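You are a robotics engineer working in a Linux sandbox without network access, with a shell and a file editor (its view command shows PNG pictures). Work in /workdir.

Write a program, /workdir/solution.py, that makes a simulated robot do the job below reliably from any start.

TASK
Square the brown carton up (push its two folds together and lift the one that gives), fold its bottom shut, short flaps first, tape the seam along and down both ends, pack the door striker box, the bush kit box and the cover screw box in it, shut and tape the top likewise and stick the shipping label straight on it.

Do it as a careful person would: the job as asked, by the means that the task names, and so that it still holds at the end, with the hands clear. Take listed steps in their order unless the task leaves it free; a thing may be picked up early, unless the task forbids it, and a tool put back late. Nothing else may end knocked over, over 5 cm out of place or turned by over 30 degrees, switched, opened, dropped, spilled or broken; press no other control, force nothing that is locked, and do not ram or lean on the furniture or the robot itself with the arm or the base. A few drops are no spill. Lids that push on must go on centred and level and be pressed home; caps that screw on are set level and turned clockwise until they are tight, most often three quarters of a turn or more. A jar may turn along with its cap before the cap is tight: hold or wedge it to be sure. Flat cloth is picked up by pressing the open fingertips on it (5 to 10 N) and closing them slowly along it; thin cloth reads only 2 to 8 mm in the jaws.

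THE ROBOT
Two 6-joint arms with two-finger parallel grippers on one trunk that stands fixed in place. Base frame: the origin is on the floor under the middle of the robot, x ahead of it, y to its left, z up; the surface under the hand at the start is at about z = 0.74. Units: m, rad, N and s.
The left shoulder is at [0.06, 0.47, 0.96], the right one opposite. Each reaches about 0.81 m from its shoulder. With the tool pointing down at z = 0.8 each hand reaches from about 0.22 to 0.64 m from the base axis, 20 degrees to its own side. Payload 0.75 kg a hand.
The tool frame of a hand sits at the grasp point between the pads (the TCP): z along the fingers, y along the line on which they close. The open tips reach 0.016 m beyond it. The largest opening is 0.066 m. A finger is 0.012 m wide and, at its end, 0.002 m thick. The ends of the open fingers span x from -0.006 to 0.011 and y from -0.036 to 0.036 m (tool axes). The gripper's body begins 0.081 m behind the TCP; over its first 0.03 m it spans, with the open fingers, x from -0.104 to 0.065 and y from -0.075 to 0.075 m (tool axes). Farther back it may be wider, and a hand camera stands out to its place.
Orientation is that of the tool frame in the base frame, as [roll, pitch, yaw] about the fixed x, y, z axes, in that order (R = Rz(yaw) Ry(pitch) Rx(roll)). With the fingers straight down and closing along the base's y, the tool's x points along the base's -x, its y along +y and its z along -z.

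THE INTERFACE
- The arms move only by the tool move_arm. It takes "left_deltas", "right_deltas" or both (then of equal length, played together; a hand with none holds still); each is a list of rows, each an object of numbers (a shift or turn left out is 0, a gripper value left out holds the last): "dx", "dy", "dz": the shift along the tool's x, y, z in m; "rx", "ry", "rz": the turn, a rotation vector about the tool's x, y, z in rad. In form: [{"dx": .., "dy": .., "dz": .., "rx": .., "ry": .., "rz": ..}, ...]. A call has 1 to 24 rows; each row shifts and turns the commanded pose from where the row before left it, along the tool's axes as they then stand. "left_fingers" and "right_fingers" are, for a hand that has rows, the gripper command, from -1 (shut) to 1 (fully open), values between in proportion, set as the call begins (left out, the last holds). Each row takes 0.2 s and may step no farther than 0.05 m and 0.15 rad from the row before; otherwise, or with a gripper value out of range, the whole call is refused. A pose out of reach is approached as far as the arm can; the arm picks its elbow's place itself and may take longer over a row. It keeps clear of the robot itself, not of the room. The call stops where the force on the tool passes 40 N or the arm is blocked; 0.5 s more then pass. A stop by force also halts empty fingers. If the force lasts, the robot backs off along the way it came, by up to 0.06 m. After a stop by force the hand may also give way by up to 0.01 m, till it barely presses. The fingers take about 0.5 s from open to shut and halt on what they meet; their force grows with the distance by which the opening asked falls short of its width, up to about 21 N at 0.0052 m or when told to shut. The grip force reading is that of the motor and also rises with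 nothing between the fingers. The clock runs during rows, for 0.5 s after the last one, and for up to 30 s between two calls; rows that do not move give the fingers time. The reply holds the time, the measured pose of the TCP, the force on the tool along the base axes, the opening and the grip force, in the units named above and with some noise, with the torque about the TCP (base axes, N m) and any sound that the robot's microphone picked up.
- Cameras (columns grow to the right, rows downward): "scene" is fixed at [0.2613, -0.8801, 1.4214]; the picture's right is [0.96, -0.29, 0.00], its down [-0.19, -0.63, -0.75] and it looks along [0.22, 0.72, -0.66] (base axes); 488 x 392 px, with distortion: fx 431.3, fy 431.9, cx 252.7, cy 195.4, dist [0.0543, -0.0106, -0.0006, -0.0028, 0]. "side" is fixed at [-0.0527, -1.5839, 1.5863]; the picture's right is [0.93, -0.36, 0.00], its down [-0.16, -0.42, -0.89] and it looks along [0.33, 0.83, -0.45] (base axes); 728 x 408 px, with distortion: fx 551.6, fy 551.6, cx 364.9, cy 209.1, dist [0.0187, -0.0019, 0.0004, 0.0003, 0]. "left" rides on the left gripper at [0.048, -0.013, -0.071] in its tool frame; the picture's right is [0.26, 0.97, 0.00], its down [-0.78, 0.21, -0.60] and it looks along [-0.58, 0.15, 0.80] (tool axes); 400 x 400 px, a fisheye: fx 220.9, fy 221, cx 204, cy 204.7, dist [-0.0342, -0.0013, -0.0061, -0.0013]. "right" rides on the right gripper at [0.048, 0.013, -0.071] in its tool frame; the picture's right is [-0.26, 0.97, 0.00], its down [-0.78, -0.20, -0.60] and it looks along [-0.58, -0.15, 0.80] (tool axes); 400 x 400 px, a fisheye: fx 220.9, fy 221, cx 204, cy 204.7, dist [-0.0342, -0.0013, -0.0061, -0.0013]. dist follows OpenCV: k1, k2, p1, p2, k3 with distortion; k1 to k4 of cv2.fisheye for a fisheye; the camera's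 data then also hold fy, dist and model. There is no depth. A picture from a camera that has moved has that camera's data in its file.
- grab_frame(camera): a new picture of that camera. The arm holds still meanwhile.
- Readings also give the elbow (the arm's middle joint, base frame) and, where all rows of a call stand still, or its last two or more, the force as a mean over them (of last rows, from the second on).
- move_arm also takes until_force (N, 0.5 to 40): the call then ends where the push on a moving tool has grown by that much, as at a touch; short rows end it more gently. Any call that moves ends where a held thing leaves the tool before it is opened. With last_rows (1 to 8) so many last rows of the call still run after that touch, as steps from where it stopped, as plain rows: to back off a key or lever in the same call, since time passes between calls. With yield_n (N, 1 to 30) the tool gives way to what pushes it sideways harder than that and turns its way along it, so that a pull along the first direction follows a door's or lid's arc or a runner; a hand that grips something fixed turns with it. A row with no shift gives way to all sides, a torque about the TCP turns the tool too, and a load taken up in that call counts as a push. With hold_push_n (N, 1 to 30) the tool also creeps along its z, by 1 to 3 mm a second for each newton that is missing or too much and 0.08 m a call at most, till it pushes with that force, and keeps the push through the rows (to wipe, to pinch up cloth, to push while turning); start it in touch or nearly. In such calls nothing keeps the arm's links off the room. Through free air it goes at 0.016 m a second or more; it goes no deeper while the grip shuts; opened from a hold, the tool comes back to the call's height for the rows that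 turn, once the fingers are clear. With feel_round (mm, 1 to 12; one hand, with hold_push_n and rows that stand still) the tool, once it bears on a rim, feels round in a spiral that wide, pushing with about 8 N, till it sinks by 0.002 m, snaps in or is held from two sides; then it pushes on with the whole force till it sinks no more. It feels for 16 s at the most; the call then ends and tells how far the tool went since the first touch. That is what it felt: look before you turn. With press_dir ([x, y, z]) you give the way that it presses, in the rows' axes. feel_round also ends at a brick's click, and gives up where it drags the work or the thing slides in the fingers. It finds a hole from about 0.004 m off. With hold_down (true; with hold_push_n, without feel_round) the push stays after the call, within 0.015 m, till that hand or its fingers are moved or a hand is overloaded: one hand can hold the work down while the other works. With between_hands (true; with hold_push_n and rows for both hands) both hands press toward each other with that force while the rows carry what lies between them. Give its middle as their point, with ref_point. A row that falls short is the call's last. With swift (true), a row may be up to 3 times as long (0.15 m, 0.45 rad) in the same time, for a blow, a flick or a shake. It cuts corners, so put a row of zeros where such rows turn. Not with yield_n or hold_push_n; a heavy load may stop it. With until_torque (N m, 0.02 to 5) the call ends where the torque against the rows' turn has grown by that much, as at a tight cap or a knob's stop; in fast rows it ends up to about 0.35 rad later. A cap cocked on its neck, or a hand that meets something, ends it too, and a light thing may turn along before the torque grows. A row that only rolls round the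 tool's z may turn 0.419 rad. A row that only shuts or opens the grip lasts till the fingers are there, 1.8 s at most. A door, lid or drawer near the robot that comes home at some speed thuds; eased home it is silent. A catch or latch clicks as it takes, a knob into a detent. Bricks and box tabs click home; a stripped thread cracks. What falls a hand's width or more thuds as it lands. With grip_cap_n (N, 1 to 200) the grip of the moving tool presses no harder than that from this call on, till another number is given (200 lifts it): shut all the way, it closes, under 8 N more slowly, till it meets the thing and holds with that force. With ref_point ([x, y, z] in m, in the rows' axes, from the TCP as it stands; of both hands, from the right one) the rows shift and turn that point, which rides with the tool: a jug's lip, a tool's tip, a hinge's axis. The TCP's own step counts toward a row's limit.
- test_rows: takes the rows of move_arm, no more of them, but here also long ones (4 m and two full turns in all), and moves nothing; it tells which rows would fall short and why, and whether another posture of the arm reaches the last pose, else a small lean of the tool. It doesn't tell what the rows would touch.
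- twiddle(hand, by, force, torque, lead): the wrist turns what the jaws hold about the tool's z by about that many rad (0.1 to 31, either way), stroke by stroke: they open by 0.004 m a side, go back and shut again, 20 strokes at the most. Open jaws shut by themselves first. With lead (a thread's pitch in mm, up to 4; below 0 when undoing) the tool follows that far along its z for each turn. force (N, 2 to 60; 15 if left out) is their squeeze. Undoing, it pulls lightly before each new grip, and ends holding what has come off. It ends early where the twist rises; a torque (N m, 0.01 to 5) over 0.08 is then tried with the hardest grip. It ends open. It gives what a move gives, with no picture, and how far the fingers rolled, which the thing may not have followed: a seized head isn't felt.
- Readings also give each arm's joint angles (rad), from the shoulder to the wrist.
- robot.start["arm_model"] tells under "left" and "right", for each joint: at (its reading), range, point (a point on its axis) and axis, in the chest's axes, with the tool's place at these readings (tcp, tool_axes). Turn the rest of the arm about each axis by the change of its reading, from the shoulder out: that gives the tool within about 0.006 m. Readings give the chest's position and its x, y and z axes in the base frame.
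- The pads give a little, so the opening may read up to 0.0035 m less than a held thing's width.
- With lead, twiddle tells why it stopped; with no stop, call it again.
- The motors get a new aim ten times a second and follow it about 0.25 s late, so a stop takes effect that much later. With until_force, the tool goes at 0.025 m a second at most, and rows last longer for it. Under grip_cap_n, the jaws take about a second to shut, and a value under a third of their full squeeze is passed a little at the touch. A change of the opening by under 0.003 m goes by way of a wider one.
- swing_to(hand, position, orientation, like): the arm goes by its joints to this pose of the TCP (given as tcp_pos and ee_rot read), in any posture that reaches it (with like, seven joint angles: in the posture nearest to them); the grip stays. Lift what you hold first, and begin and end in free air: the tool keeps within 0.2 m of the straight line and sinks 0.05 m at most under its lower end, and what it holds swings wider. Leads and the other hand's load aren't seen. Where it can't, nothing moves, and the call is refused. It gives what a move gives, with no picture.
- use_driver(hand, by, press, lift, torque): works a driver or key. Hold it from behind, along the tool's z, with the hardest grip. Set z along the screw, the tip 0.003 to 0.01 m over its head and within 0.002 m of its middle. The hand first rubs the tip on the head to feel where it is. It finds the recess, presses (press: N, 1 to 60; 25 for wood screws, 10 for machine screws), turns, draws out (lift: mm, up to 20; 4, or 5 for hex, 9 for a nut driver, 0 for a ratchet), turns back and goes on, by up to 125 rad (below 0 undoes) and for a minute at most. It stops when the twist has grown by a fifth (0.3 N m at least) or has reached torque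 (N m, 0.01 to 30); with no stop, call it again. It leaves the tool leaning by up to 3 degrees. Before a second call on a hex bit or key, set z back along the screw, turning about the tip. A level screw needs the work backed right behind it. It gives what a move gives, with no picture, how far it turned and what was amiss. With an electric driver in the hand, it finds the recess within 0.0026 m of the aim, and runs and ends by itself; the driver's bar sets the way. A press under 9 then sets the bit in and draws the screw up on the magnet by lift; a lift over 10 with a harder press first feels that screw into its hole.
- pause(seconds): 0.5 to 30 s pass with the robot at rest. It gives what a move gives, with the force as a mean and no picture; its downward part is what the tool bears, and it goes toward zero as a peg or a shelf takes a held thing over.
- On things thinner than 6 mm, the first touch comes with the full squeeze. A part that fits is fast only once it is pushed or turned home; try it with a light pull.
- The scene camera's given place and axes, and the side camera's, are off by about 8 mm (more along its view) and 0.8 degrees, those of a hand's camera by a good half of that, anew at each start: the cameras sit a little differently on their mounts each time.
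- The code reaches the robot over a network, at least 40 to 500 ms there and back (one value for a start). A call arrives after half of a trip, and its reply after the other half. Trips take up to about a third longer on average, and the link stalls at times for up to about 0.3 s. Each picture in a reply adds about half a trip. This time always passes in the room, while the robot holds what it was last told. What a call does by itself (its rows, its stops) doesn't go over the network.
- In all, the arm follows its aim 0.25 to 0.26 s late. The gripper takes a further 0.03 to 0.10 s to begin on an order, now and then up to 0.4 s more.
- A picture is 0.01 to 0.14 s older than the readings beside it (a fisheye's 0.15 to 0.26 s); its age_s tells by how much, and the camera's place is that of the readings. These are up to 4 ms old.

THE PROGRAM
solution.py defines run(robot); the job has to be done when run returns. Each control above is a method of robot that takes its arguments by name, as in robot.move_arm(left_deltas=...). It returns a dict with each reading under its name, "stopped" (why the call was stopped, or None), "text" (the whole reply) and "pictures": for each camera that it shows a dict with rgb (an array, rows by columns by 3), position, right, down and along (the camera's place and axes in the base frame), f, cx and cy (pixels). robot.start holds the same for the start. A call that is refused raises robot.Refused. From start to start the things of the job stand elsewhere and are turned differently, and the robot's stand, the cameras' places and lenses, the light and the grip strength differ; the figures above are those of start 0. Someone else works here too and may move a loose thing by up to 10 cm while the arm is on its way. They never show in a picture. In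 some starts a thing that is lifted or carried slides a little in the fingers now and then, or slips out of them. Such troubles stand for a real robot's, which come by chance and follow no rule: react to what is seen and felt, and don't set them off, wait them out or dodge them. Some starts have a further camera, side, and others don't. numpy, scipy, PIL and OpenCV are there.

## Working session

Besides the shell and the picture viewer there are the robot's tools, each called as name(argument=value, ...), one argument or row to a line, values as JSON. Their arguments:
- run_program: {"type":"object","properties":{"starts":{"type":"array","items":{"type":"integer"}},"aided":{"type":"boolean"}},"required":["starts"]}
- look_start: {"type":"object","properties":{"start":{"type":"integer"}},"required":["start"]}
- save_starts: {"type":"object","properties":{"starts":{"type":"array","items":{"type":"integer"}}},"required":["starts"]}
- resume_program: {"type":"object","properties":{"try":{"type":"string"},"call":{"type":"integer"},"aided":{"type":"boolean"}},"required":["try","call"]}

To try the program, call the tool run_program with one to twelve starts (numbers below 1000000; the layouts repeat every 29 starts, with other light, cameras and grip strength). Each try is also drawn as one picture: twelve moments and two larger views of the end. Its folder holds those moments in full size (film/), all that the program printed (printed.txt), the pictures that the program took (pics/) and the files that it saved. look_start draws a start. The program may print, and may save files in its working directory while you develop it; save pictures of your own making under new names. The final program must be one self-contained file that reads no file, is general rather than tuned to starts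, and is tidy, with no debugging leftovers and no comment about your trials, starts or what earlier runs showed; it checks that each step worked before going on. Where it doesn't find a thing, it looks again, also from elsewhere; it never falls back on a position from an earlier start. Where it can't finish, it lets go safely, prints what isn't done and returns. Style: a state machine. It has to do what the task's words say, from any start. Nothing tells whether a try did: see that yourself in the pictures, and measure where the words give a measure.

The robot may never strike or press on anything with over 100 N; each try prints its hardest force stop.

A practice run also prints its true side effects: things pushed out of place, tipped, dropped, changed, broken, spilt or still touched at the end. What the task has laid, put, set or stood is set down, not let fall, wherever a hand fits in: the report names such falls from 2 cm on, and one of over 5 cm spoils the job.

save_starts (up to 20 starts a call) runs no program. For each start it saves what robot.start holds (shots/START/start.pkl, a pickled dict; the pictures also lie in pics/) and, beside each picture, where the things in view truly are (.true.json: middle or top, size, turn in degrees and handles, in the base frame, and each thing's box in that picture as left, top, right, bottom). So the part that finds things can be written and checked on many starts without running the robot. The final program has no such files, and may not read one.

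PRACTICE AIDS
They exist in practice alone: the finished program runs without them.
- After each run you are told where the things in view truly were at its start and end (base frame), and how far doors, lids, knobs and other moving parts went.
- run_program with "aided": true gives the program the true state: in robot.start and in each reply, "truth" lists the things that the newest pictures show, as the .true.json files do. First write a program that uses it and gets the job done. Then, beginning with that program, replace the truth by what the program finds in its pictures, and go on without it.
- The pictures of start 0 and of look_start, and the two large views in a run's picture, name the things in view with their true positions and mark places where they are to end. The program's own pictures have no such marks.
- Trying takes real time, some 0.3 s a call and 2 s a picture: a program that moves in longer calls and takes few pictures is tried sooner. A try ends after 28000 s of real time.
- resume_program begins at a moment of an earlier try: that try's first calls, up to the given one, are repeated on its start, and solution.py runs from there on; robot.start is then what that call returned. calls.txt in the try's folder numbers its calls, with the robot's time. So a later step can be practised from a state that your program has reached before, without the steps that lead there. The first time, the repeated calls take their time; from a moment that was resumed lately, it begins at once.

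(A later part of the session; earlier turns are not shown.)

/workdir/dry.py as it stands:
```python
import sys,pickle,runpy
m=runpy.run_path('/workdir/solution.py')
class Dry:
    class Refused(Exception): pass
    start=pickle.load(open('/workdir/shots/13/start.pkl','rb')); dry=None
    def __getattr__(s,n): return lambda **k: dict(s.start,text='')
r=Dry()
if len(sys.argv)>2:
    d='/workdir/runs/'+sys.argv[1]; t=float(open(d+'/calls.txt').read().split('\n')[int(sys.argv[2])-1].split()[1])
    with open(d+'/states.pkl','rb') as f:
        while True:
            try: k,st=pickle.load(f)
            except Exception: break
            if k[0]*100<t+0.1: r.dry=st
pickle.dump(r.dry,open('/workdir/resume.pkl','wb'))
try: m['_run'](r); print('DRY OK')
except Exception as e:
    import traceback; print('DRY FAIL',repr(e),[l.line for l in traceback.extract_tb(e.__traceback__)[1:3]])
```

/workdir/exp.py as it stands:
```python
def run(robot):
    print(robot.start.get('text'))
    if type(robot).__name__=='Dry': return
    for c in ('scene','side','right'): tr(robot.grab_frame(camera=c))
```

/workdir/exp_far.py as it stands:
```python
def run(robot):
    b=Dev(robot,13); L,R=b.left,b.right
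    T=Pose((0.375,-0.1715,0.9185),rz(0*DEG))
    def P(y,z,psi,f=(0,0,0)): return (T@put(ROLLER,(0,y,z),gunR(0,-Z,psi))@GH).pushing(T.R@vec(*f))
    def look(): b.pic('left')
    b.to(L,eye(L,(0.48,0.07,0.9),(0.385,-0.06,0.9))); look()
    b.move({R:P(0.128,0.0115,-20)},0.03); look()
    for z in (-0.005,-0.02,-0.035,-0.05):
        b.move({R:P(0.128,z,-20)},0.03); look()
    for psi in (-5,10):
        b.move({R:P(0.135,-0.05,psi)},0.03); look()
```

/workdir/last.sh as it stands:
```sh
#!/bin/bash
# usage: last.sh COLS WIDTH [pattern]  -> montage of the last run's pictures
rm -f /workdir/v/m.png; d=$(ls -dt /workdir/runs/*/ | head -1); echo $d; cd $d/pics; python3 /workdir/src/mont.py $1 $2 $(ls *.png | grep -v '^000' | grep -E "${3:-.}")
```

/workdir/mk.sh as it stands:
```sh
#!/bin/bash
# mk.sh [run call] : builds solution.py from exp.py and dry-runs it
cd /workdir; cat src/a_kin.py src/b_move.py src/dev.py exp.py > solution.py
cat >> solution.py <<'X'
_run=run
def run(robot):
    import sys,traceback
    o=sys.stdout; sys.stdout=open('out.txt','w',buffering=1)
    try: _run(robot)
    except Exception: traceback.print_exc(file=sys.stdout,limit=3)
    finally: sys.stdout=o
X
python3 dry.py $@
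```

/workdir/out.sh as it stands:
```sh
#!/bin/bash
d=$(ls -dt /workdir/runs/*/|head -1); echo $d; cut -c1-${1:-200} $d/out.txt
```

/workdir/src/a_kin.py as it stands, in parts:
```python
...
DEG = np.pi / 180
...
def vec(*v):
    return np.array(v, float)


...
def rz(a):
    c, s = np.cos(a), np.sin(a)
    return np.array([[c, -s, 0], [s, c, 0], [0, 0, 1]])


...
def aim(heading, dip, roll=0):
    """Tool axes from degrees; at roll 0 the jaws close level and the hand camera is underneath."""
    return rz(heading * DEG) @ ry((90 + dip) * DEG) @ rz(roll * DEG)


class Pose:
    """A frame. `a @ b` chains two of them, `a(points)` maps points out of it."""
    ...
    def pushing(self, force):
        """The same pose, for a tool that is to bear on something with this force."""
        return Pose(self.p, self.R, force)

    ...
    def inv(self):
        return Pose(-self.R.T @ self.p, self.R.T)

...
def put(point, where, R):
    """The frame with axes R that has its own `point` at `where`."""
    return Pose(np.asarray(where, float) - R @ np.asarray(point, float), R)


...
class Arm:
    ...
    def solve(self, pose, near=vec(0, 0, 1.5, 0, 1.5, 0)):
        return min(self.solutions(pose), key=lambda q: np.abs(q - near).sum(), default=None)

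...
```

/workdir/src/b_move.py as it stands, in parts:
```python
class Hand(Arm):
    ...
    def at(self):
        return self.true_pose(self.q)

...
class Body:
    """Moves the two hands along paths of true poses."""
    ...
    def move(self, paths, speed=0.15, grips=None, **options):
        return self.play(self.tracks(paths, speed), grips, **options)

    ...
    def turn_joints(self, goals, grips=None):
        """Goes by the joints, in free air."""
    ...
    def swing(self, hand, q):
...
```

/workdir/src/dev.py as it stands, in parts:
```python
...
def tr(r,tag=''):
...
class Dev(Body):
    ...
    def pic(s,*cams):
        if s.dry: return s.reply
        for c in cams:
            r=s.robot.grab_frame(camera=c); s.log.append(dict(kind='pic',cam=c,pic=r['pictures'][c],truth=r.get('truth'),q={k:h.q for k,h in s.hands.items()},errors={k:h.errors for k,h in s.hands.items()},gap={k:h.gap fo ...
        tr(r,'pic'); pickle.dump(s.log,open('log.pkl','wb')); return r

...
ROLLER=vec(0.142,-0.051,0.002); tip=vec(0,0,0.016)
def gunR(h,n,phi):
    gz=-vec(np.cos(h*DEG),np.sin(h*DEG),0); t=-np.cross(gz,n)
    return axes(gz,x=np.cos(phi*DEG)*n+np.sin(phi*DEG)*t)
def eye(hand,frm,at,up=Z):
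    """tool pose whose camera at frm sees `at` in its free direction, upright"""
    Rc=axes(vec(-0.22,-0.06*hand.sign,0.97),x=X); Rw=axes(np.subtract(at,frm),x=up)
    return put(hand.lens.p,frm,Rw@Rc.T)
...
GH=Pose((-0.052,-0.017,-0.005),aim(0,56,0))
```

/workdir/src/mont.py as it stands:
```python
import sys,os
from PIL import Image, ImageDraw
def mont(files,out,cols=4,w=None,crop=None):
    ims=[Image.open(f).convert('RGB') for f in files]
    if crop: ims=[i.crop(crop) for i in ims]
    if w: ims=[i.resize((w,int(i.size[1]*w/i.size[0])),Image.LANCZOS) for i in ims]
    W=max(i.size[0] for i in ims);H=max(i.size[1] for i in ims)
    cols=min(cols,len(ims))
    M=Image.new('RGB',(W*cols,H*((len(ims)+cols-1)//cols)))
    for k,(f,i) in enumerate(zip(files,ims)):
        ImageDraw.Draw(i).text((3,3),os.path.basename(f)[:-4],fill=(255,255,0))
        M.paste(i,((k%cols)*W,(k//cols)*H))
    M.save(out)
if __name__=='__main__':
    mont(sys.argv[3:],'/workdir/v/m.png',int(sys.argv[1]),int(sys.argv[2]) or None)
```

```bash
cd /workdir; ./out.sh 260 | cut -c1-200; ./last.sh 3 500
```

```text
/workdir/runs/049_start13/
t: 274.5
left_tcp_pos: [0.3827, -0.0938, 0.9453]
left_ee_rot: [3.094, 0.729, 1.529]
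left_contact_force: [-2.2, 7.8, 10.6]
left_moment: [0.06, -0.02, 0.03]
left_finger_gap: 0.0651
left_grip_force: 0.0
left_joint angles: [0.934, 0.71, 0.0, 1.044, 0.543, 0.831, -0.918]
left_elbow: [0.203, 0.2771, 1.1491]
right_tcp_pos: [0.3769, -0.3468, 1.0704]
right_ee_rot: [-2.887, -0.95, -0.21]
right_contact_force: [-2.0, -2.6, -5.9]
right_moment: [0.0, -0.03, 0.06]
right_finger_gap: 0.0218
right_grip_force: 32.1
right_joint angles: [0.609, -0.553, 0.0, 2.337, -0.796, 0.6, -1.96]
right_elbow: [-0.027, -0.531, 1.2469]
right joints allow a turn about the tool's z of: [4.887, -1.047]
chest position: [-0.0001, 0.0, 0.96]
chest axes: [[1.0, 0.0, 0.0001], [0.0, 1.0, -0.0001], [-0.0001, 0.0001, 1.0]]
   T  carton [0.301, -0.169, 0.866] y-89 t90 bbf=89.6 fbf=90 lbf=89.7 lw=87.4 rbf=89.7 gun [0.377, -0.361, 1.017] y71 t92
   T  carton [0.301, -0.169, 0.866] y-89 t90 bbf=89.6 fbf=90 lbf=89.7 lw=87.4 rbf=89.7 gun [0.377, -0.361, 1.017] y71 t92
   T  carton [0.301, -0.169, 0.866] y-89 t90 bbf=89.6 fbf=90 lbf=89.7 lw=87.4 rbf=89.7 gun [0.377, -0.361, 1.017] y71 t92
/workdir/runs/049_start13/
```

View /workdir/v/m.png

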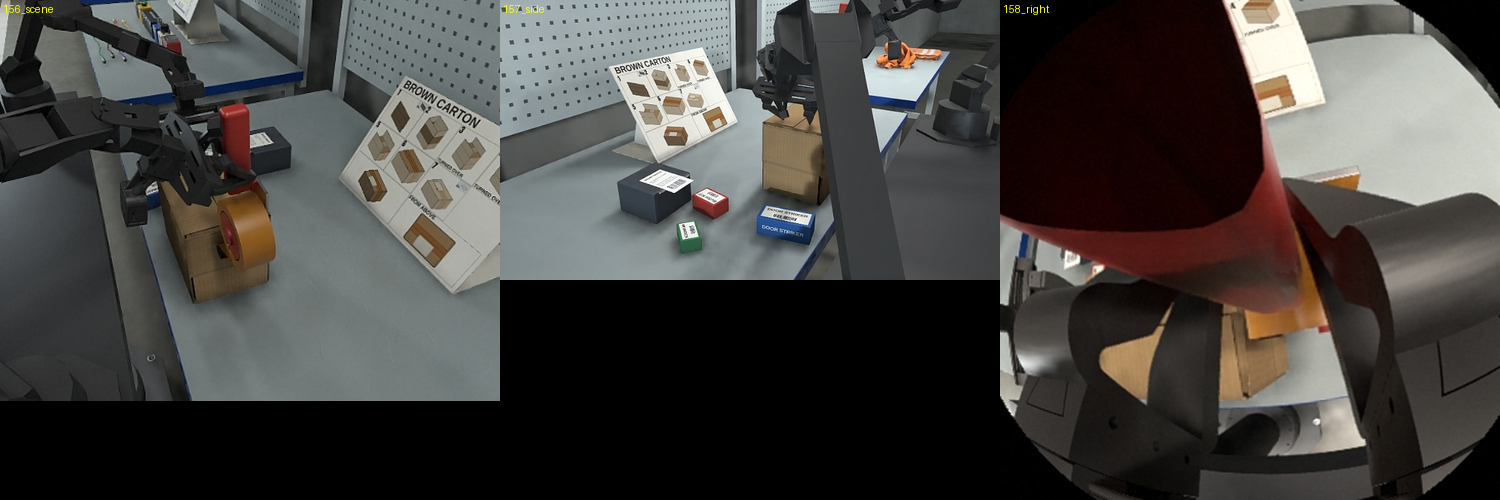

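```bash
cd /workdir; sed -i 's/(0.48,0.07,0.9),(0.385,-0.06,0.9)/(0.45,0.08,0.93),(0.385,-0.06,0.89),-Z/' exp_far.py; cp exp_far.py exp.py; ./mk.sh 047_start13 130 2>&1 | grep -vE '^   ' | tail -19
```

```text
l [ 0.421 -0.006  0.945] [ 0.62  0.79  1.08  1.17  1.28 -1.81]
r [ 0.382 -0.009  1.124] [ 1.27  0.65  0.72 -1.    1.6  -2.18]
r [ 0.382 -0.009  1.107] [ 1.27  0.63  0.8  -0.99  1.57 -2.12]
r [ 0.382 -0.009  1.092] [ 1.27  0.62  0.87 -0.99  1.54 -2.07]
r [ 0.382 -0.009  1.077] [ 1.27  0.62  0.93 -1.    1.51 -2.02]
r [ 0.382 -0.009  1.062] [ 1.27  0.62  0.98 -1.    1.48 -1.98]
r [ 0.382 -0.053  1.065] [ 1.23  0.34  1.39 -0.98  1.23 -1.67]
r [ 0.382 -0.104  1.054] [ 1.16  0.11  1.76 -1.05  0.95 -1.35]
DRY OK
```

```bash
cd /workdir; sed -i 's/(0.45,0.08,0.93)/(0.52,0.12,0.92)/' exp_far.py; cp exp_far.py exp.py; ./mk.sh 047_start13 130 2>&1 | grep -vE '^   ' | sed -n '1p;$p'
```

```text
DRY FAIL Trouble('no ik left [0.47484422 0.0438155  0.94536105]') ['b.to(L,eye(L,(0.52,0.12,0.92),(0.385,-0.06,0.89),-Z)); look()', "if q is None: raise Trouble(f'no ik {hand.side} {pose.p}')"]
DRY FAIL Trouble('no ik left [0.47484422 0.0438155  0.94536105]') ['b.to(L,eye(L,(0.52,0.12,0.92),(0.385,-0.06,0.89),-Z)); look()', "if q is None: raise Trouble(f'no ik {hand.side} {pose.p}')"]
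```

resume_program(
  try="047_start13",
  call=130,
  aided=true,
)

```text
start 13: the program ran to its end; ended at 293 s after 0 calls; force stops 0; side effects: none; picture: runs/050_start13/film.png
truly, at the start (base frame, m): brown carton middle [0.44, -0.125, 0.742], turned -90.0 degrees; door striker box middle [0.323, 0.072, 0.761], turned -169.0 degrees; brown carton inside top [0.395, -0.125, 0.818], turned -90.0 degrees; bush kit box middle [0.507, 0.082, 0.758], turned -10.0 degrees; cover screw box middle [0.472, 0.201, 0.755], turned -42.0 degrees; shipping label middle [0.588, 0.13, 0.815], turned -90.0 degrees; brown carton left bottom flap middle [0.355, -0.09, 0.748], turned to 0.0 degrees (shut 90.0, open 0.0); brown carton front bottom flap middle [0.351, -0.125, 0.742], turned to 0.0 degrees (shut 90.0, open 0.0); brown carton left wall middle [0.44, -0.09, 0.748], turned to 2.0 degrees (shut 90.0, open 0.0); brown carton back bottom flap middle [0.351, -0.275, 0.751], turned to 0.0 degrees (shut 90.0, open 0.0); brown carton back wall middle [0.44, -0.275, 0.751], turned to 178.0 degrees (shut 90.0, open 0.0); brown carton right bottom flap middle [0.355, -0.31, 0.744], turned to -0.0 degrees (shut 90.0, open 0.0); brown carton left top flap middle [0.525, -0.09, 0.748], turned to 0.0 degrees (shut 90.0, open 0.0); brown carton right wall middle [0.44, -0.31, 0.744], turned to 2.0 degrees (shut 90.0, open 0.0); brown carton front top flap middle [0.529, -0.125, 0.742], turned to 0.0 degrees (shut 90.0, open 0.0); brown carton back top flap middle [0.529, -0.275, 0.751], turned to 0.0 degrees (shut 90.0, open 0.0)
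truly, at the end (base frame, m): brown carton middle [0.303, -0.17, 0.866], turned -90.0 degrees; door striker box middle [0.323, 0.072, 0.761], turned -169.0 degrees; brown carton inside top [0.38, -0.169, 0.911], turned -90.0 degrees; bush kit box middle [0.507, 0.082, 0.758], turned -10.0 degrees; cover screw box middle [0.472, 0.201, 0.755], turned -42.0 degrees; shipping label middle [0.588, 0.13, 0.815], turned -90.0 degrees; brown carton left wall middle [0.379, -0.061, 0.866], turned to 87.4 degrees (shut 90.0, open 0.0); brown carton left bottom flap middle [0.378, -0.099, 0.914], turned to 88.8 degrees (shut 90.0, open 0.0); brown carton front bottom flap middle [0.334, -0.169, 0.94], turned to 53.0 degrees (shut 90.0, open 0.0); brown carton back bottom flap middle [0.426, -0.175, 0.94], turned to 52.7 degrees (shut 90.0, open 0.0); brown carton left top flap middle [0.379, -0.061, 0.782], turned to 0.0 degrees (shut 90.0, open 0.0); label feeder middle [0.621, 0.13, 0.777], turned -90.0 degrees; brown carton back wall middle [0.457, -0.175, 0.866], turned to 92.6 degrees (shut 90.0, open 0.0); brown carton right bottom flap middle [0.382, -0.246, 0.914], turned to 88.8 degrees (shut 90.0, open 0.0); brown carton back top flap middle [0.456, -0.175, 0.778], turned to 0.7 degrees (shut 90.0, open 0.0); brown carton front top flap middle [0.303, -0.17, 0.778], turned to 0.3 degrees (shut 90.0, open 0.0)
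truly, parts that move: brown carton left bottom flap turns from 90 (shut) to 0 (open) degrees: 0 at the start, 0 to 88.8 on the way, 88.8 at the end; brown carton front bottom flap turns from 90 (shut) to 0 (open) degrees: 0 at the start, 0 to 53 on the way, 53 at the end; brown carton left wall turns from 90 (shut) to 0 (open) degrees: 2 at the start, 2 to 87.4 on the way, 87.4 at the end; brown carton back bottom flap turns from 90 (shut) to 0 (open) degrees: 0 at the start, 0 to 52.7 on the way, 52.7 at the end; brown carton back wall turns from 90 (shut) to 0 (open) degrees: 178 at the start, 92.6 to 178 on the way, 92.6 at the end; brown carton right bottom flap turns from 90 (shut) to 0 (open) degrees: -0 at the start, -0 to 88.8 on the way, 88.8 at the end; brown carton left top flap turns from 90 (shut) to 0 (open) degrees: 0 at the start, 0 to 0 on the way, 0 at the end; brown carton right wall turns from 90 (shut) to 0 (open) degrees: 2 at the start, 2 to 2 on the way, 2 at the end
```

```bash
cd /workdir; ./out.sh 260 | cut -c1-200; ./last.sh 4 400
```

```text
/workdir/runs/050_start13/
Traceback (most recent call last):
  File "solution.py", line 453, in run
    try: _run(robot)
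         ~~~~^^^^^^^
  File "solution.py", line 439, in run
    b=Dev(robot,13); L,R=b.left,b.right
  File "solution.py", line 392, in __init__
    if norm(s.hands[h].reading.p-robot.start[h+'_tcp_pos'])>0.006: raise Trouble('STATE MISMATCH')
                                                                   ^^^^^^^^^^^^^^^^^^^^^^^^^^^^^^^
<run_path>.Trouble: STATE MISMATCH
/workdir/runs/050_start13/./last.sh: line 3: cd: /workdir/runs/050_start13//pics: No such file or directory
ls: cannot access '*.png': No such file or directory
Traceback (most recent call last):
  File "/workdir/src/mont.py", line 15, in <module>
    mont(sys.argv[3:],'/workdir/v/m.png',int(sys.argv[1]),int(sys.argv[2]) or None)
    ~~~~^^^^^^^^^^^^^^^^^^^^^^^^^^^^^^^^^^^^^^^^^^^^^^^^^^^^^^^^^^^^^^^^^^^^^^^^^^^
  File "/workdir/src/mont.py", line 7, in mont
    W=max(i.size[0] for i in ims);H=max(i.size[1] for i in ims)
ValueError: max() iterable argument is empty
```

View /workdir/v/m.png

```text
The path /workdir/v/m.png does not exist. Please provide a valid path.
```

```bash
cd /workdir; cat > exp.py <<'E'
def run(robot):
    print(robot.start.get('text'))
    if type(robot).__name__=='Dry': return
    b=Body(robot); R=b.right
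    b.swing(R,R.solve(eye(R,(0.35,-0.5,1.2),(0.4,-0.55,0.74),-X)))
    for c in ('scene','side','right'): tr(robot.grab_frame(camera=c))
E
./mk.sh 2>&1 | tail -1
```

```text
DRY OK
```

resume_program(
  try="047_start13",
  call=130,
  aided=true,
)

```text
start 13: the program ran to its end; ended at 296 s after 4 calls; force stops 0; side effects: none; picture: runs/051_start13/film.png
truly, at the start (base frame, m): brown carton middle [0.44, -0.125, 0.742], turned -90.0 degrees; door striker box middle [0.323, 0.072, 0.761], turned -169.0 degrees; brown carton inside top [0.395, -0.125, 0.818], turned -90.0 degrees; bush kit box middle [0.507, 0.082, 0.758], turned -10.0 degrees; cover screw box middle [0.472, 0.201, 0.755], turned -42.0 degrees; shipping label middle [0.588, 0.13, 0.815], turned -90.0 degrees; brown carton left bottom flap middle [0.355, -0.09, 0.748], turned to 0.0 degrees (shut 90.0, open 0.0); brown carton front bottom flap middle [0.351, -0.125, 0.742], turned to 0.0 degrees (shut 90.0, open 0.0); brown carton left wall middle [0.44, -0.09, 0.748], turned to 2.0 degrees (shut 90.0, open 0.0); brown carton back bottom flap middle [0.351, -0.275, 0.751], turned to 0.0 degrees (shut 90.0, open 0.0); brown carton back wall middle [0.44, -0.275, 0.751], turned to 178.0 degrees (shut 90.0, open 0.0); brown carton right bottom flap middle [0.355, -0.31, 0.744], turned to -0.0 degrees (shut 90.0, open 0.0); brown carton left top flap middle [0.525, -0.09, 0.748], turned to 0.0 degrees (shut 90.0, open 0.0); brown carton right wall middle [0.44, -0.31, 0.744], turned to 2.0 degrees (shut 90.0, open 0.0); brown carton front top flap middle [0.529, -0.125, 0.742], turned to 0.0 degrees (shut 90.0, open 0.0); brown carton back top flap middle [0.529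, -0.275, 0.751], turned to 0.0 degrees (shut 90.0, open 0.0)
truly, at the end (base frame, m): brown carton middle [0.303, -0.17, 0.866], turned -90.0 degrees; door striker box middle [0.323, 0.072, 0.761], turned -169.0 degrees; brown carton inside top [0.38, -0.169, 0.911], turned -90.0 degrees; bush kit box middle [0.507, 0.082, 0.758], turned -10.0 degrees; cover screw box middle [0.472, 0.201, 0.755], turned -42.0 degrees; shipping label middle [0.588, 0.13, 0.815], turned -90.0 degrees; brown carton left wall middle [0.379, -0.061, 0.866], turned to 87.4 degrees (shut 90.0, open 0.0); brown carton left bottom flap middle [0.378, -0.099, 0.914], turned to 88.8 degrees (shut 90.0, open 0.0); brown carton left top flap middle [0.379, -0.061, 0.782], turned to 0.0 degrees (shut 90.0, open 0.0); label feeder middle [0.621, 0.13, 0.777], turned -90.0 degrees; brown carton back bottom flap middle [0.426, -0.175, 0.94], turned to 52.7 degrees (shut 90.0, open 0.0); brown carton front bottom flap middle [0.334, -0.169, 0.94], turned to 53.0 degrees (shut 90.0, open 0.0); brown carton back wall middle [0.457, -0.175, 0.866], turned to 92.6 degrees (shut 90.0, open 0.0); brown carton right bottom flap middle [0.382, -0.246, 0.914], turned to 88.8 degrees (shut 90.0, open 0.0); brown carton right wall middle [0.381, -0.284, 0.866], turned to 87.4 degrees (shut 90.0, open 0.0); brown carton back top flap middle [0.456, -0.175, 0.778], turned to 0.7 degrees (shut 90.0, open 0.0)
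truly, parts that move: brown carton left bottom flap turns from 90 (shut) to 0 (open) degrees: 0 at the start, 0 to 88.8 on the way, 88.8 at the end; brown carton front bottom flap turns from 90 (shut) to 0 (open) degrees: 0 at the start, 0 to 53 on the way, 53 at the end; brown carton left wall turns from 90 (shut) to 0 (open) degrees: 2 at the start, 2 to 87.4 on the way, 87.4 at the end; brown carton back bottom flap turns from 90 (shut) to 0 (open) degrees: 0 at the start, 0 to 52.7 on the way, 52.7 at the end; brown carton back wall turns from 90 (shut) to 0 (open) degrees: 178 at the start, 92.6 to 178 on the way, 92.6 at the end; brown carton right bottom flap turns from 90 (shut) to 0 (open) degrees: -0 at the start, -0 to 88.8 on the way, 88.8 at the end; brown carton left top flap turns from 90 (shut) to 0 (open) degrees: 0 at the start, 0 to 0 on the way, 0 at the end; brown carton right wall turns from 90 (shut) to 0 (open) degrees: 2 at the start, 2 to 87.4 on the way, 87.4 at the end
```

```bash
cd /workdir; ./out.sh 260 | cut -c1-200; ./last.sh 3 500
```

```text
/workdir/runs/051_start13/
t: 292.8
left_tcp_pos: [0.434, 0.1093, 0.9925]
left_ee_rot: [3.049, 0.763, 1.523]
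left_contact_force: [4.1, -2.7, 0.7]
left_moment: [0.05, -0.01, 0.06]
left_finger_gap: 0.0659
left_grip_force: 0.0
left_joint angles: [0.552, 0.281, 0.0, 1.613, 0.789, 0.901, -1.428]
left_elbow: [0.18, 0.3961, 1.2321]
right_tcp_pos: [0.3843, -0.0326, 1.1417]
right_ee_rot: [2.641, -0.887, 0.417]
right_contact_force: [-2.1, -8.6, -3.5]
right_moment: [0.08, 0.02, 0.05]
right_finger_gap: 0.0
right_grip_force: 22.9
right_joint angles: [1.239, 0.536, 0.0, 0.817, -0.97, 1.583, -2.199]
right_elbow: [0.126, -0.277, 1.1879]
right joints allow a turn about the tool's z of: [5.236, -0.698]
chest position: [-0.0, -0.0001, 0.96]
chest axes: [[1.0, 0.0, 0.0], [0.0, 1.0, 0.0], [0.0, 0.0, 1.0]]
   T  carton [0.303, -0.17, 0.866] y-90 t90 bbf=52.7 fbf=53 lbf=88.8 lw=87.4 rbf=88.8 rw=87.4
   T  carton [0.303, -0.17, 0.866] y-90 t90 bbf=52.7 fbf=53 lbf=88.8 lw=87.4 rbf=88.8 rw=87.4
   T  carton [0.303, -0.17, 0.866] y-90 t90 bbf=52.7 fbf=53 lbf=88.8 lw=87.4 rbf=88.8 rw=87.4
/workdir/runs/051_start13/
```

View /workdir/v/m.png

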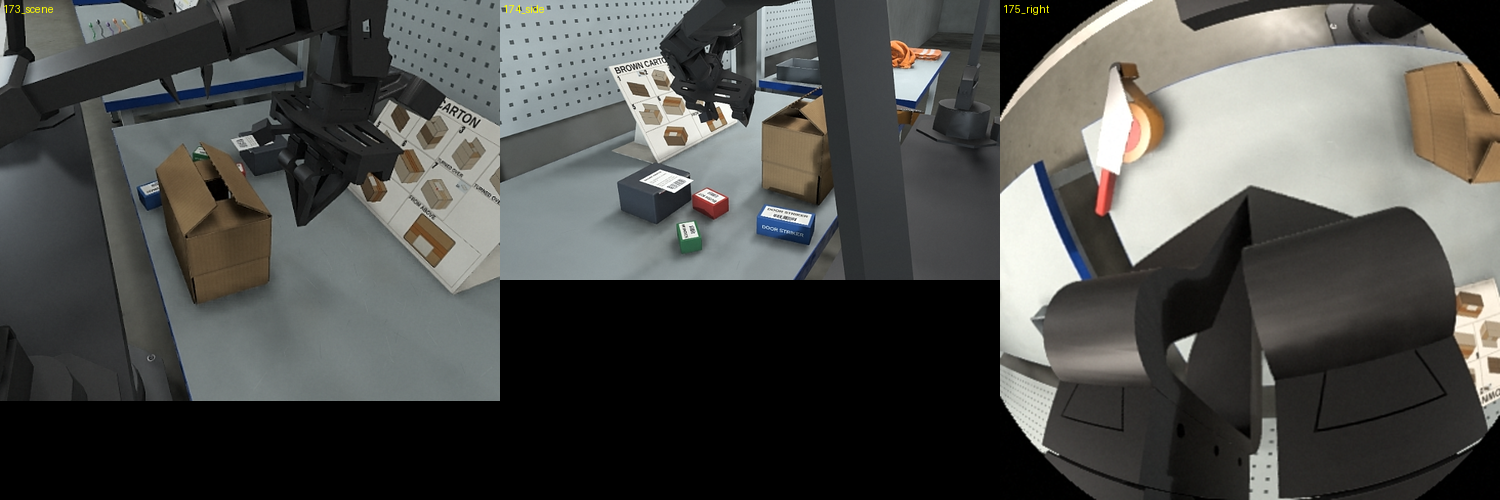

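```bash
cd /workdir
cat > exp.py <<'E'
def run(robot):
    b=Dev(robot,13); L,R=b.left,b.right
    T=Pose((0.377,-0.1715,0.9185),rz(-1*DEG))
    def P(y,z,psi,f=(0,0,0)): return (T@put(ROLLER,(0,y,z),gunR(0,-Z,psi))@GH).pushing(T.R@vec(*f))
    def rep(a): print('     ',a,(T.inv((R.at@GH.inv)(ROLLER))*1e3).round(1))
    def rip(): return 'rip' in b.reply['text'].split('heard')[-1] and 'heard' in b.reply['text']
    got=False
    for psi in (5,15,25):
        for f in (6,8,10,12):
            b.move({R:P(-0.125,-0.035,psi,(0,f,0))},0.04); rep((psi,f))
            if rip(): got=True; break
        if got: break
    b.pic('scene')
    b.move({R:P(-0.125,0.0,psi,(0,f-2,4))},0.03); rep('edge')
    b.move({R:[P(-0.128,0.025,psi,(0,0,4)),P(-0.10,0.025,-5,(0,0,3)),P(-0.10,0.0115,-10,(0,0,-10))]},0.04); rep('top'); b.pic('scene')
    b.move({R:P(0.0,0.0115,-10,(0,2,-10))},0.04); rep('mid'); b.pic('scene')
    b.move({L:L.aim.pushing((0,0,0))+Z*0.03},0.05); b.move({L:L.aim+vec(0.05,0.2,0.0)})
    b.turn_joints({L:L.solve(eye(L,(0.46,0.15,0.9),(0.385,-0.06,0.89)),L.goal)})
    def look(): b.pic('left')
    b.move({R:P(0.10,0.0115,-20,(0,2,-10))},0.04); rep('end'); look()
    b.move({R:P(0.128,0.0115,-20)},0.03); rep(0); look()
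    for z in (-0.005,-0.02,-0.035,-0.05):
        b.move({R:P(0.128,z,-20)},0.03); rep(z); look()
    for psi in (-5,10):
        b.move({R:P(0.135,-0.05,psi)},0.03); look()
E
./mk.sh 047_start13 117 2>&1 | grep -vE '^   ' | tail -29
```

```text
r [ 0.381 -0.347  1.074] [ 0.66 -0.54  2.33 -0.86  0.66 -1.88]
r [ 0.381 -0.347  1.074] [ 0.66 -0.54  2.33 -0.86  0.66 -1.88]
r [ 0.381 -0.347  1.074] [ 0.66 -0.54  2.33 -0.86  0.66 -1.88]
r [ 0.381 -0.347  1.074] [ 0.66 -0.54  2.33 -0.86  0.66 -1.88]
r [ 0.38  -0.38   1.062] [ 0.4  -0.64  2.43 -0.53  0.39 -2.15]
r [ 0.38  -0.38   1.062] [ 0.4  -0.64  2.43 -0.53  0.39 -2.15]
r [ 0.38  -0.38   1.062] [ 0.4  -0.64  2.43 -0.53  0.39 -2.15]
r [ 0.38  -0.38   1.062] [ 0.4  -0.64  2.43 -0.53  0.39 -2.15]
r [ 0.379 -0.407  1.046] [ 0.14 -0.67  2.53  0.34  0.24 -2.98]
r [ 0.379 -0.407  1.046] [ 0.13 -0.67  2.53  0.36  0.24 -3.  ]
r [ 0.379 -0.407  1.046] [ 0.13 -0.67  2.53  0.36  0.24 -3.  ]
r [ 0.379 -0.407  1.046] [ 0.13 -0.67  2.53  0.36  0.24 -3.  ]
r [ 0.38  -0.409  1.08 ] [ 0.1  -0.7   2.43  0.36  0.37 -3.  ]
r [ 0.382 -0.271  1.127] [ 0.97 -0.3   1.96 -0.95  1.11 -1.94]
r [ 0.384 -0.171  1.127] [ 1.12 -0.01  1.66 -0.97  1.25 -1.86]
l [ 0.375 -0.098  0.965] [ 0.95  0.69  0.98  0.52  0.89 -0.87]
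l [0.425 0.102 0.965] [ 0.58  0.31  1.62  0.77  0.89 -1.42]
l [0.423 0.076 0.86 ] [0.45 0.99 1.53 1.85 1.57 0.57]
l [0.423 0.076 0.86 ] [0.45 0.99 1.53 1.85 1.57 0.57]
r [ 0.386 -0.037  1.124] [ 1.25  0.52  0.93 -0.99  1.55 -2.1 ]
r [ 0.387 -0.009  1.124] [ 1.27  0.67  0.67 -1.    1.62 -2.19]
r [ 0.387 -0.009  1.107] [ 1.27  0.65  0.76 -1.    1.58 -2.13]
r [ 0.387 -0.009  1.092] [ 1.27  0.64  0.83 -0.99  1.55 -2.08]
r [ 0.387 -0.009  1.077] [ 1.27  0.64  0.89 -1.    1.53 -2.03]
r [ 0.387 -0.009  1.062] [ 1.27  0.63  0.94 -1.    1.5  -1.99]
r [ 0.386 -0.054  1.065] [ 1.22  0.36  1.37 -0.98  1.24 -1.67]
r [ 0.385 -0.104  1.054] [ 1.15  0.12  1.75 -1.04  0.97 -1.35]
DRY OK
```

```bash
cd /workdir; sed -i 's/(0.46,0.15,0.9),(0.385,-0.06,0.89))/(0.46,0.15,0.89),(0.385,-0.06,0.86),-Z)/' exp.py; ./mk.sh 047_start13 117 2>&1 | grep -E '^l|DRY'
```

```text
l [ 0.375 -0.098  0.965] [ 0.95  0.69  0.98  0.52  0.89 -0.87]
l [0.425 0.102 0.965] [ 0.58  0.31  1.62  0.77  0.89 -1.42]
l [0.439 0.064 0.915] [ 0.48  0.73  1.38  1.33  1.28 -2.09]
DRY OK
```

resume_program(
  try="048_start13",
  call=117,
  aided=true,
)

```text
start 13: the program ran to its end; ended at 308 s after 28 calls; force stops 0; side effects: sp gun is still touched; picture: runs/052_start13/film.png
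truly, at the start (base frame, m): brown carton middle [0.44, -0.125, 0.742], turned -90.0 degrees; door striker box middle [0.323, 0.072, 0.761], turned -169.0 degrees; brown carton inside top [0.395, -0.125, 0.818], turned -90.0 degrees; bush kit box middle [0.507, 0.082, 0.758], turned -10.0 degrees; cover screw box middle [0.472, 0.201, 0.755], turned -42.0 degrees; shipping label middle [0.588, 0.13, 0.815], turned -90.0 degrees; brown carton left bottom flap middle [0.355, -0.09, 0.748], turned to 0.0 degrees (shut 90.0, open 0.0); brown carton front bottom flap middle [0.351, -0.125, 0.742], turned to 0.0 degrees (shut 90.0, open 0.0); brown carton left wall middle [0.44, -0.09, 0.748], turned to 2.0 degrees (shut 90.0, open 0.0); brown carton back bottom flap middle [0.351, -0.275, 0.751], turned to 0.0 degrees (shut 90.0, open 0.0); brown carton back wall middle [0.44, -0.275, 0.751], turned to 178.0 degrees (shut 90.0, open 0.0); brown carton right bottom flap middle [0.355, -0.31, 0.744], turned to -0.0 degrees (shut 90.0, open 0.0); brown carton left top flap middle [0.525, -0.09, 0.748], turned to 0.0 degrees (shut 90.0, open 0.0); brown carton right wall middle [0.44, -0.31, 0.744], turned to 2.0 degrees (shut 90.0, open 0.0); brown carton front top flap middle [0.529, -0.125, 0.742], turned to 0.0 degrees (shut 90.0, open 0.0); brown carton back top flap middle [0.529, -0.275, 0.751], turned to 0.0 degrees (shut 90.0, open 0.0)
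truly, at the end (base frame, m): brown carton middle [0.286, -0.145, 0.884], turned -89.0 degrees; door striker box middle [0.323, 0.072, 0.761], turned -169.0 degrees; brown carton inside top [0.363, -0.135, 0.928], turned -89.0 degrees; bush kit box middle [0.507, 0.082, 0.758], turned -10.0 degrees; cover screw box middle [0.472, 0.201, 0.755], turned -42.0 degrees; shipping label middle [0.588, 0.13, 0.815], turned -90.0 degrees; red tape gun middle [0.383, -0.104, 1.025], turned 104.0 degrees; brown carton left wall middle [0.362, -0.038, 0.862], turned to 87.4 degrees (shut 90.0, open 0.0); brown carton back bottom flap middle [0.402, -0.14, 0.935], turned to 90.2 degrees (shut 90.0, open 0.0); brown carton left bottom flap middle [0.361, -0.066, 0.916], turned to 90.0 degrees (shut 90.0, open 0.0); brown carton front bottom flap middle [0.324, -0.134, 0.934], turned to 90.4 degrees (shut 90.0, open 0.0); brown carton right bottom flap middle [0.365, -0.21, 0.946], turned to 90.0 degrees (shut 90.0, open 0.0); brown carton left top flap middle [0.362, -0.055, 0.779], turned to -0.0 degrees (shut 90.0, open 0.0); brown carton back wall middle [0.44, -0.15, 0.886], turned to 92.6 degrees (shut 90.0, open 0.0); brown carton right wall middle [0.364, -0.257, 0.908], turned to 87.4 degrees (shut 90.0, open 0.0); label feeder middle [0.621, 0.13, 0.777], turned -90.0 degrees
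truly, parts that move: brown carton left bottom flap turns from 90 (shut) to 0 (open) degrees: 0 at the start, 0 to 90 on the way, 90 at the end; brown carton front bottom flap turns from 90 (shut) to 0 (open) degrees: 0 at the start, 0 to 90.4 on the way, 90.4 at the end; brown carton left wall turns from 90 (shut) to 0 (open) degrees: 2 at the start, 2 to 87.4 on the way, 87.4 at the end; brown carton back bottom flap turns from 90 (shut) to 0 (open) degrees: 0 at the start, 0 to 90.3 on the way, 90.2 at the end; brown carton back wall turns from 90 (shut) to 0 (open) degrees: 178 at the start, 92.6 to 178 on the way, 92.6 at the end; brown carton right bottom flap turns from 90 (shut) to 0 (open) degrees: -0 at the start, -0 to 90 on the way, 90 at the end; brown carton left top flap turns from 90 (shut) to 0 (open) degrees: 0 at the start, 0 to 0 on the way, -0 at the end; brown carton right wall turns from 90 (shut) to 0 (open) degrees: 2 at the start, 2 to 87.4 on the way, 87.4 at the end
```

```bash
cd /workdir; ./out.sh 260 | cut -c1-150; ./last.sh 4 400
```

```text
/workdir/runs/052_start13/
r 275.3 r1 [ 0.381 -0.347  1.074] e [ 0.  2. -4.] [0. 0. 1.] F [-2. -6. -6.] g21.8 
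      (5, 6) [  -1.6 -123.2  -38.8]
r 276.1 r2 [ 0.381 -0.347  1.074] e [ 0.  3. -4.] [0. 1. 0.] F [-3. -6. -6.] g21.8 
      (5, 8) [  -2.5 -121.2  -38.7]
r 277.1 r3 [ 0.381 -0.347  1.074] e [-0.  5. -4.] [0. 1. 1.] F [-1. -6. -7.] g21.8 ['heard: rip']
      (5, 10) [  -3.1 -119.7  -38.3]
   T pic carton [0.301, -0.169, 0.866] y-89 t90 bbf=89.6 fbf=90 lbf=89.7 lw=87.4 rbf=89.7 gun [0.375, -0.356, 1.016] y60 t92
r 279.2 r7 [ 0.381 -0.347  1.109] e [-0.  7.  5.] [ 1. -0.  1.] F [ 2. -2. -6.] g21.8 ['heard: rip']
      edge [  -0.2 -113.4    6.6]
r 282.8 r13 [ 0.382 -0.271  1.127] e [ 4. -2.  0.] [-0. -0.  0.] F [-2. -2.  4.] g21.8 ['heard: rip']
      top [   3.8 -103.2   11.6]
   T pic carton [0.301, -0.169, 0.866] y-89 t90 bbf=90.3 fbf=90.3 lbf=90 lw=87.4 rbf=90 gun [0.38, -0.3, 1.079] y-81 t92
r 286.2 r19 [ 0.384 -0.171  1.127] e [ 5. -2.  0.] [-1.  0.  0.] F [-1. -5.  3.] g21.8 ['heard: rip, rip']
      mid [ 5.  -3.4 11.8]
   T pic carton [0.301, -0.169, 0.866] y-89 t90 bbf=90.3 fbf=90.3 lbf=90 lw=87.4 rbf=90 gun [0.383, -0.199, 1.079] y-83 t91
l 287.5 r21 [ 0.375 -0.098  0.965] e [-1.  1. -2.] [0. 0. 0.] F [ 0. -0. -4.] g65.9 
l 289.6 r24 [0.425 0.102 0.965] e [ 1.  2. -0.] [-0.  0.  0.] F [ 6. -2. -1.] g65.9 
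l 291.2 r26 [0.439 0.064 0.915] e [-1.  1.  0.] [ 0. -0.  0.] F [-6.  3.  2.] g65.9 
r 295.2 r32 [ 0.386 -0.037  1.124] e [ 6. -2. -0.] [-0.  0.  0.] F [-3. -9.  1.] g21.8 ['heard: rip, rip, rip']
      end [ 5.4 97.  11.3]
   T pic carton [0.3, -0.169, 0.866] y-89 t90 bbf=90.3 fbf=90.3 lbf=90 lw=87.4 rbf=90 gun [0.385, -0.073, 1.08] y-88 t91
r 297.1 r36 [ 0.387 -0.009  1.124] e [ 7. -2. -2.] [-0.  1.  0.] F [-1.  0. -3.] g21.8 ['heard: rip']
      0 [  4.6 125.3   9.3]
   T pic carton [0.301, -0.169, 0.866] y-89 t90 bbf=90.3 fbf=90.3 ftf=1 lbf=90 lw=87.4 gun [0.387, -0.045, 1.078] y-89 t90
r 298.4 r39 [ 0.387 -0.009  1.107] e [ 7. -0. -8.] [-1.  1. -0.] F [ 5. 13. -1.] g21.8 
      -0.005 [  3.7 125.4 -12.6]
   T pic carton [0.3, -0.172, 0.866] y-89 t90 bbf=90.3 fbf=90.3 lbf=90 lw=87.4 rbf=90 gun [0.386, -0.044, 1.056] y-90 t90
r 299.8 r42 [ 0.387 -0.009  1.092] e [ 5. -2.  0.] [-0.  0.  0.] F [ 3. 10.  3.] g21.8 ['heard: snap']
      -0.02 [  4.  125.6 -19.4]
   T pic carton [0.301, -0.173, 0.866] y-89 t90 bbf=90.2 fbf=90.3 lbf=90 lw=87.4 rbf=90 gun [0.386, -0.045, 1.049] y-88 t90
r 301.2 r44 [ 0.387 -0.009  1.077] e [ 7. -3. 15.] [ 0. -1.  1.] F [2. 4. 6.] g21.8 
      -0.035 [ 10.  126.4 -20.2]
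   T pic carton [0.301, -0.173, 0.866] y-89 t90 bbf=90.2 fbf=90.3 lbf=90 lw=87.4 rbf=90 gun [0.387, -0.046, 1.049] y-89 t90
r 302.5 r47 [ 0.387 -0.009  1.062] e [ 8. -5. 30.] [ 1. -2.  1.] F [ 3.  7. 14.] g21.8 
      -0.05 [ 15.9 127.9 -21.1]
   T pic carton [0.3, -0.173, 0.866] y-89 t90 bbf=90.2 fbf=90.3 lbf=90 lw=87.4 rbf=90 gun [0.388, -0.047, 1.049] y-90 t89
r 304.9 r52 [ 0.386 -0.054  1.065] e [13. -7. 35.] [ 2. -3. -0.] F [ 3.  3. 15.] g21.8 
   T pic carton [0.298, -0.17, 0.869] y-89 t90 bbf=90.2 btf=-1.9 fbf=90.3 lbf=90 lw=87.4 rbf=90 gun [0.39, -0.081, 1.049] y-123 t88
r 307.6 r57 [ 0.385 -0.104  1.054] e [10. -3. 26.] [ 4. -2. -1.] F [3. 5. 8.] g23.8 
   T pic carton [0.286, -0.146, 0.884] y-89 t90 bbf=90.2 fbf=90.4 lbf=90 lw=87.4 rbf=90 rw=87.4 gun [0.383, -0.104, 1.025] y104 t85
/workdir/runs/052_start13/
```

View /workdir/v/m.png

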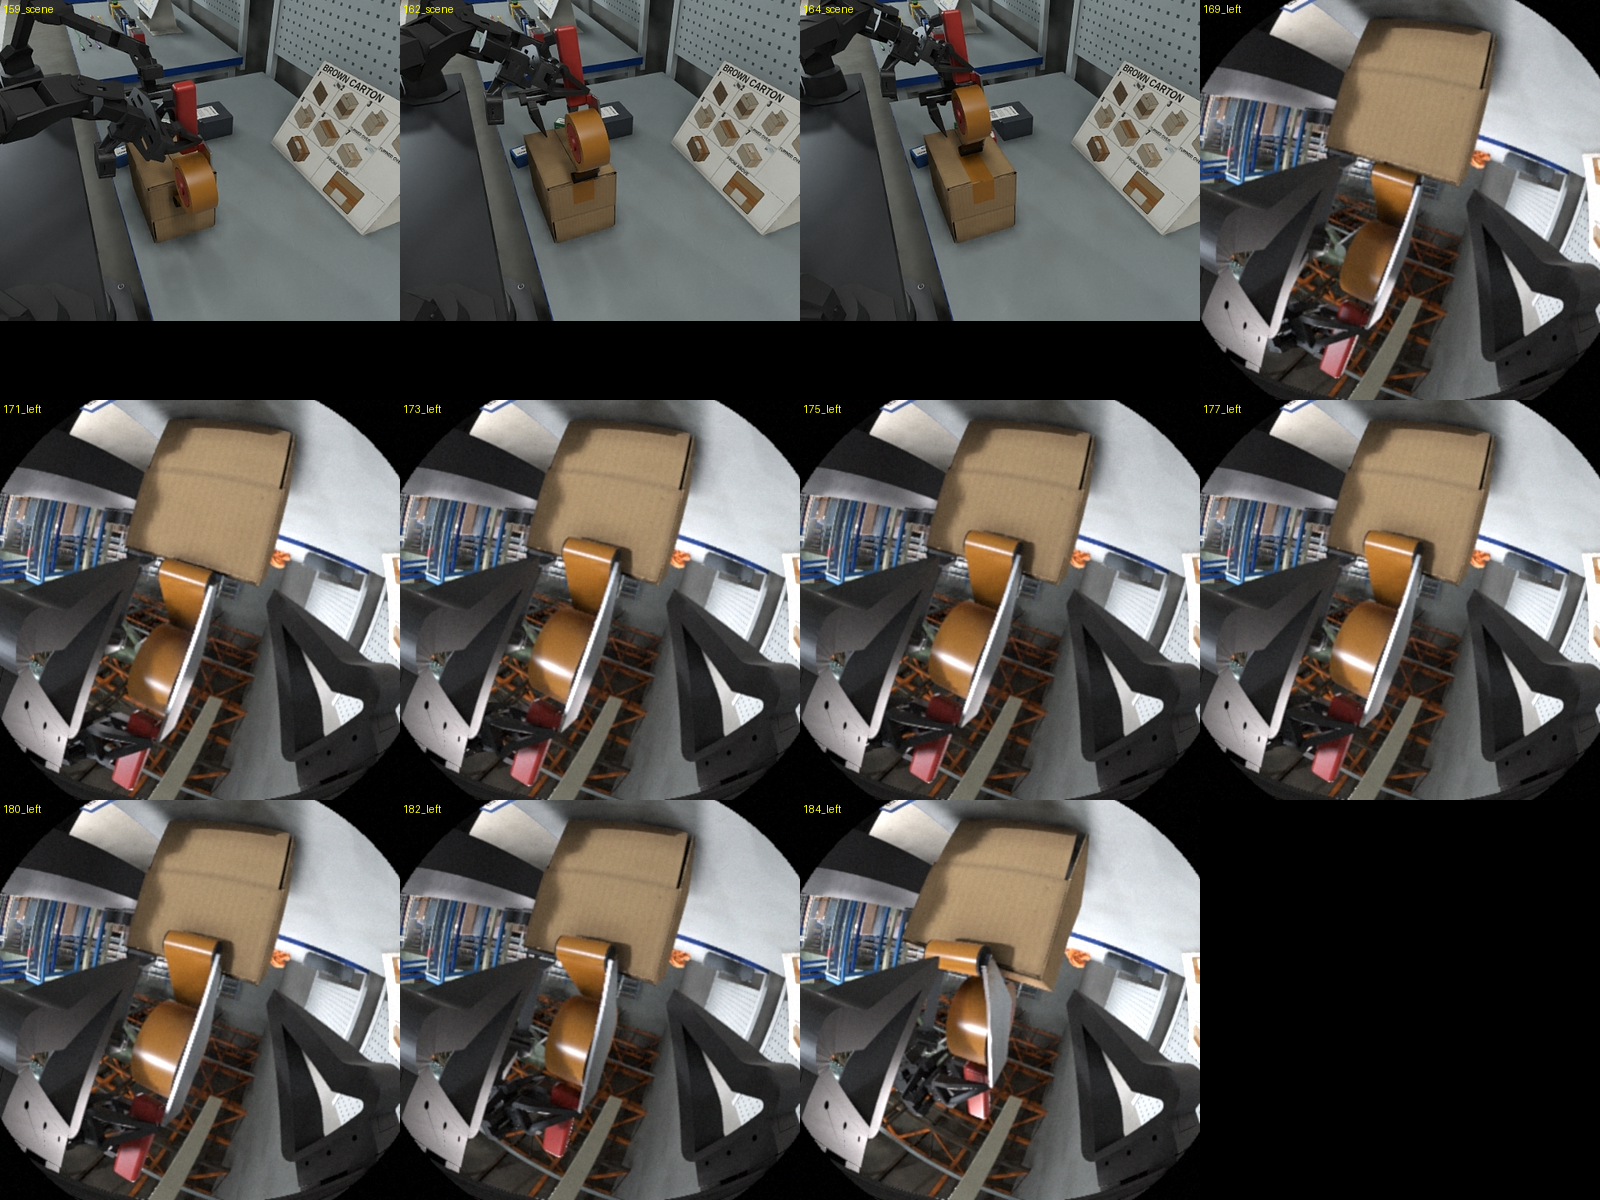

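```bash
cd /workdir
tail -22 runs/052_start13/calls.txt | tr '\n' ' '
cat > exp.py <<'E'
def run(robot):
    b=Dev(robot,13); L,R=b.left,b.right
    T=Pose((0.377,-0.1715,0.9185),rz(-1*DEG))
    def P(y,z,psi,f=(0,0,0)): return (T@put(ROLLER,(0,y,z),gunR(0,-Z,psi))@GH).pushing(T.R@vec(*f))
    def look(): b.pic('left')
    b.move({R:[P(0.14,-0.015,-15),P(0.15,0.05,-5)]},0.05); look(); b.pic('scene','side')
E
./mk.sh 052_start13 136 | tail -2
```

```text
124 282.9 s grab_frame 125 286.2 s move_arm 126 286.3 s grab_frame 127 287.5 s move_arm 128 289.6 s move_arm 129 291.2 s move_arm 130 295.2 s move_arm 131 295.3 s grab_frame 132 297.1 s move_arm 133 297.2 s grab_frame 134 298.4 s move_arm 135 298.5 s grab_frame 136 299.8 s move_arm 137 299.9 s grab_frame 138 301.2 s move_arm 139 301.3 s grab_frame 140 302.5 s move_arm 141 302.6 s grab_frame 142 304.9 s move_arm 143 305.0 s grab_frame 144 307.6 s move_arm 145 307.7 s grab_frame r [ 0.386 -0.039  1.165] [ 1.23  0.42  0.93 -0.92  1.46 -1.98]
DRY OK
```

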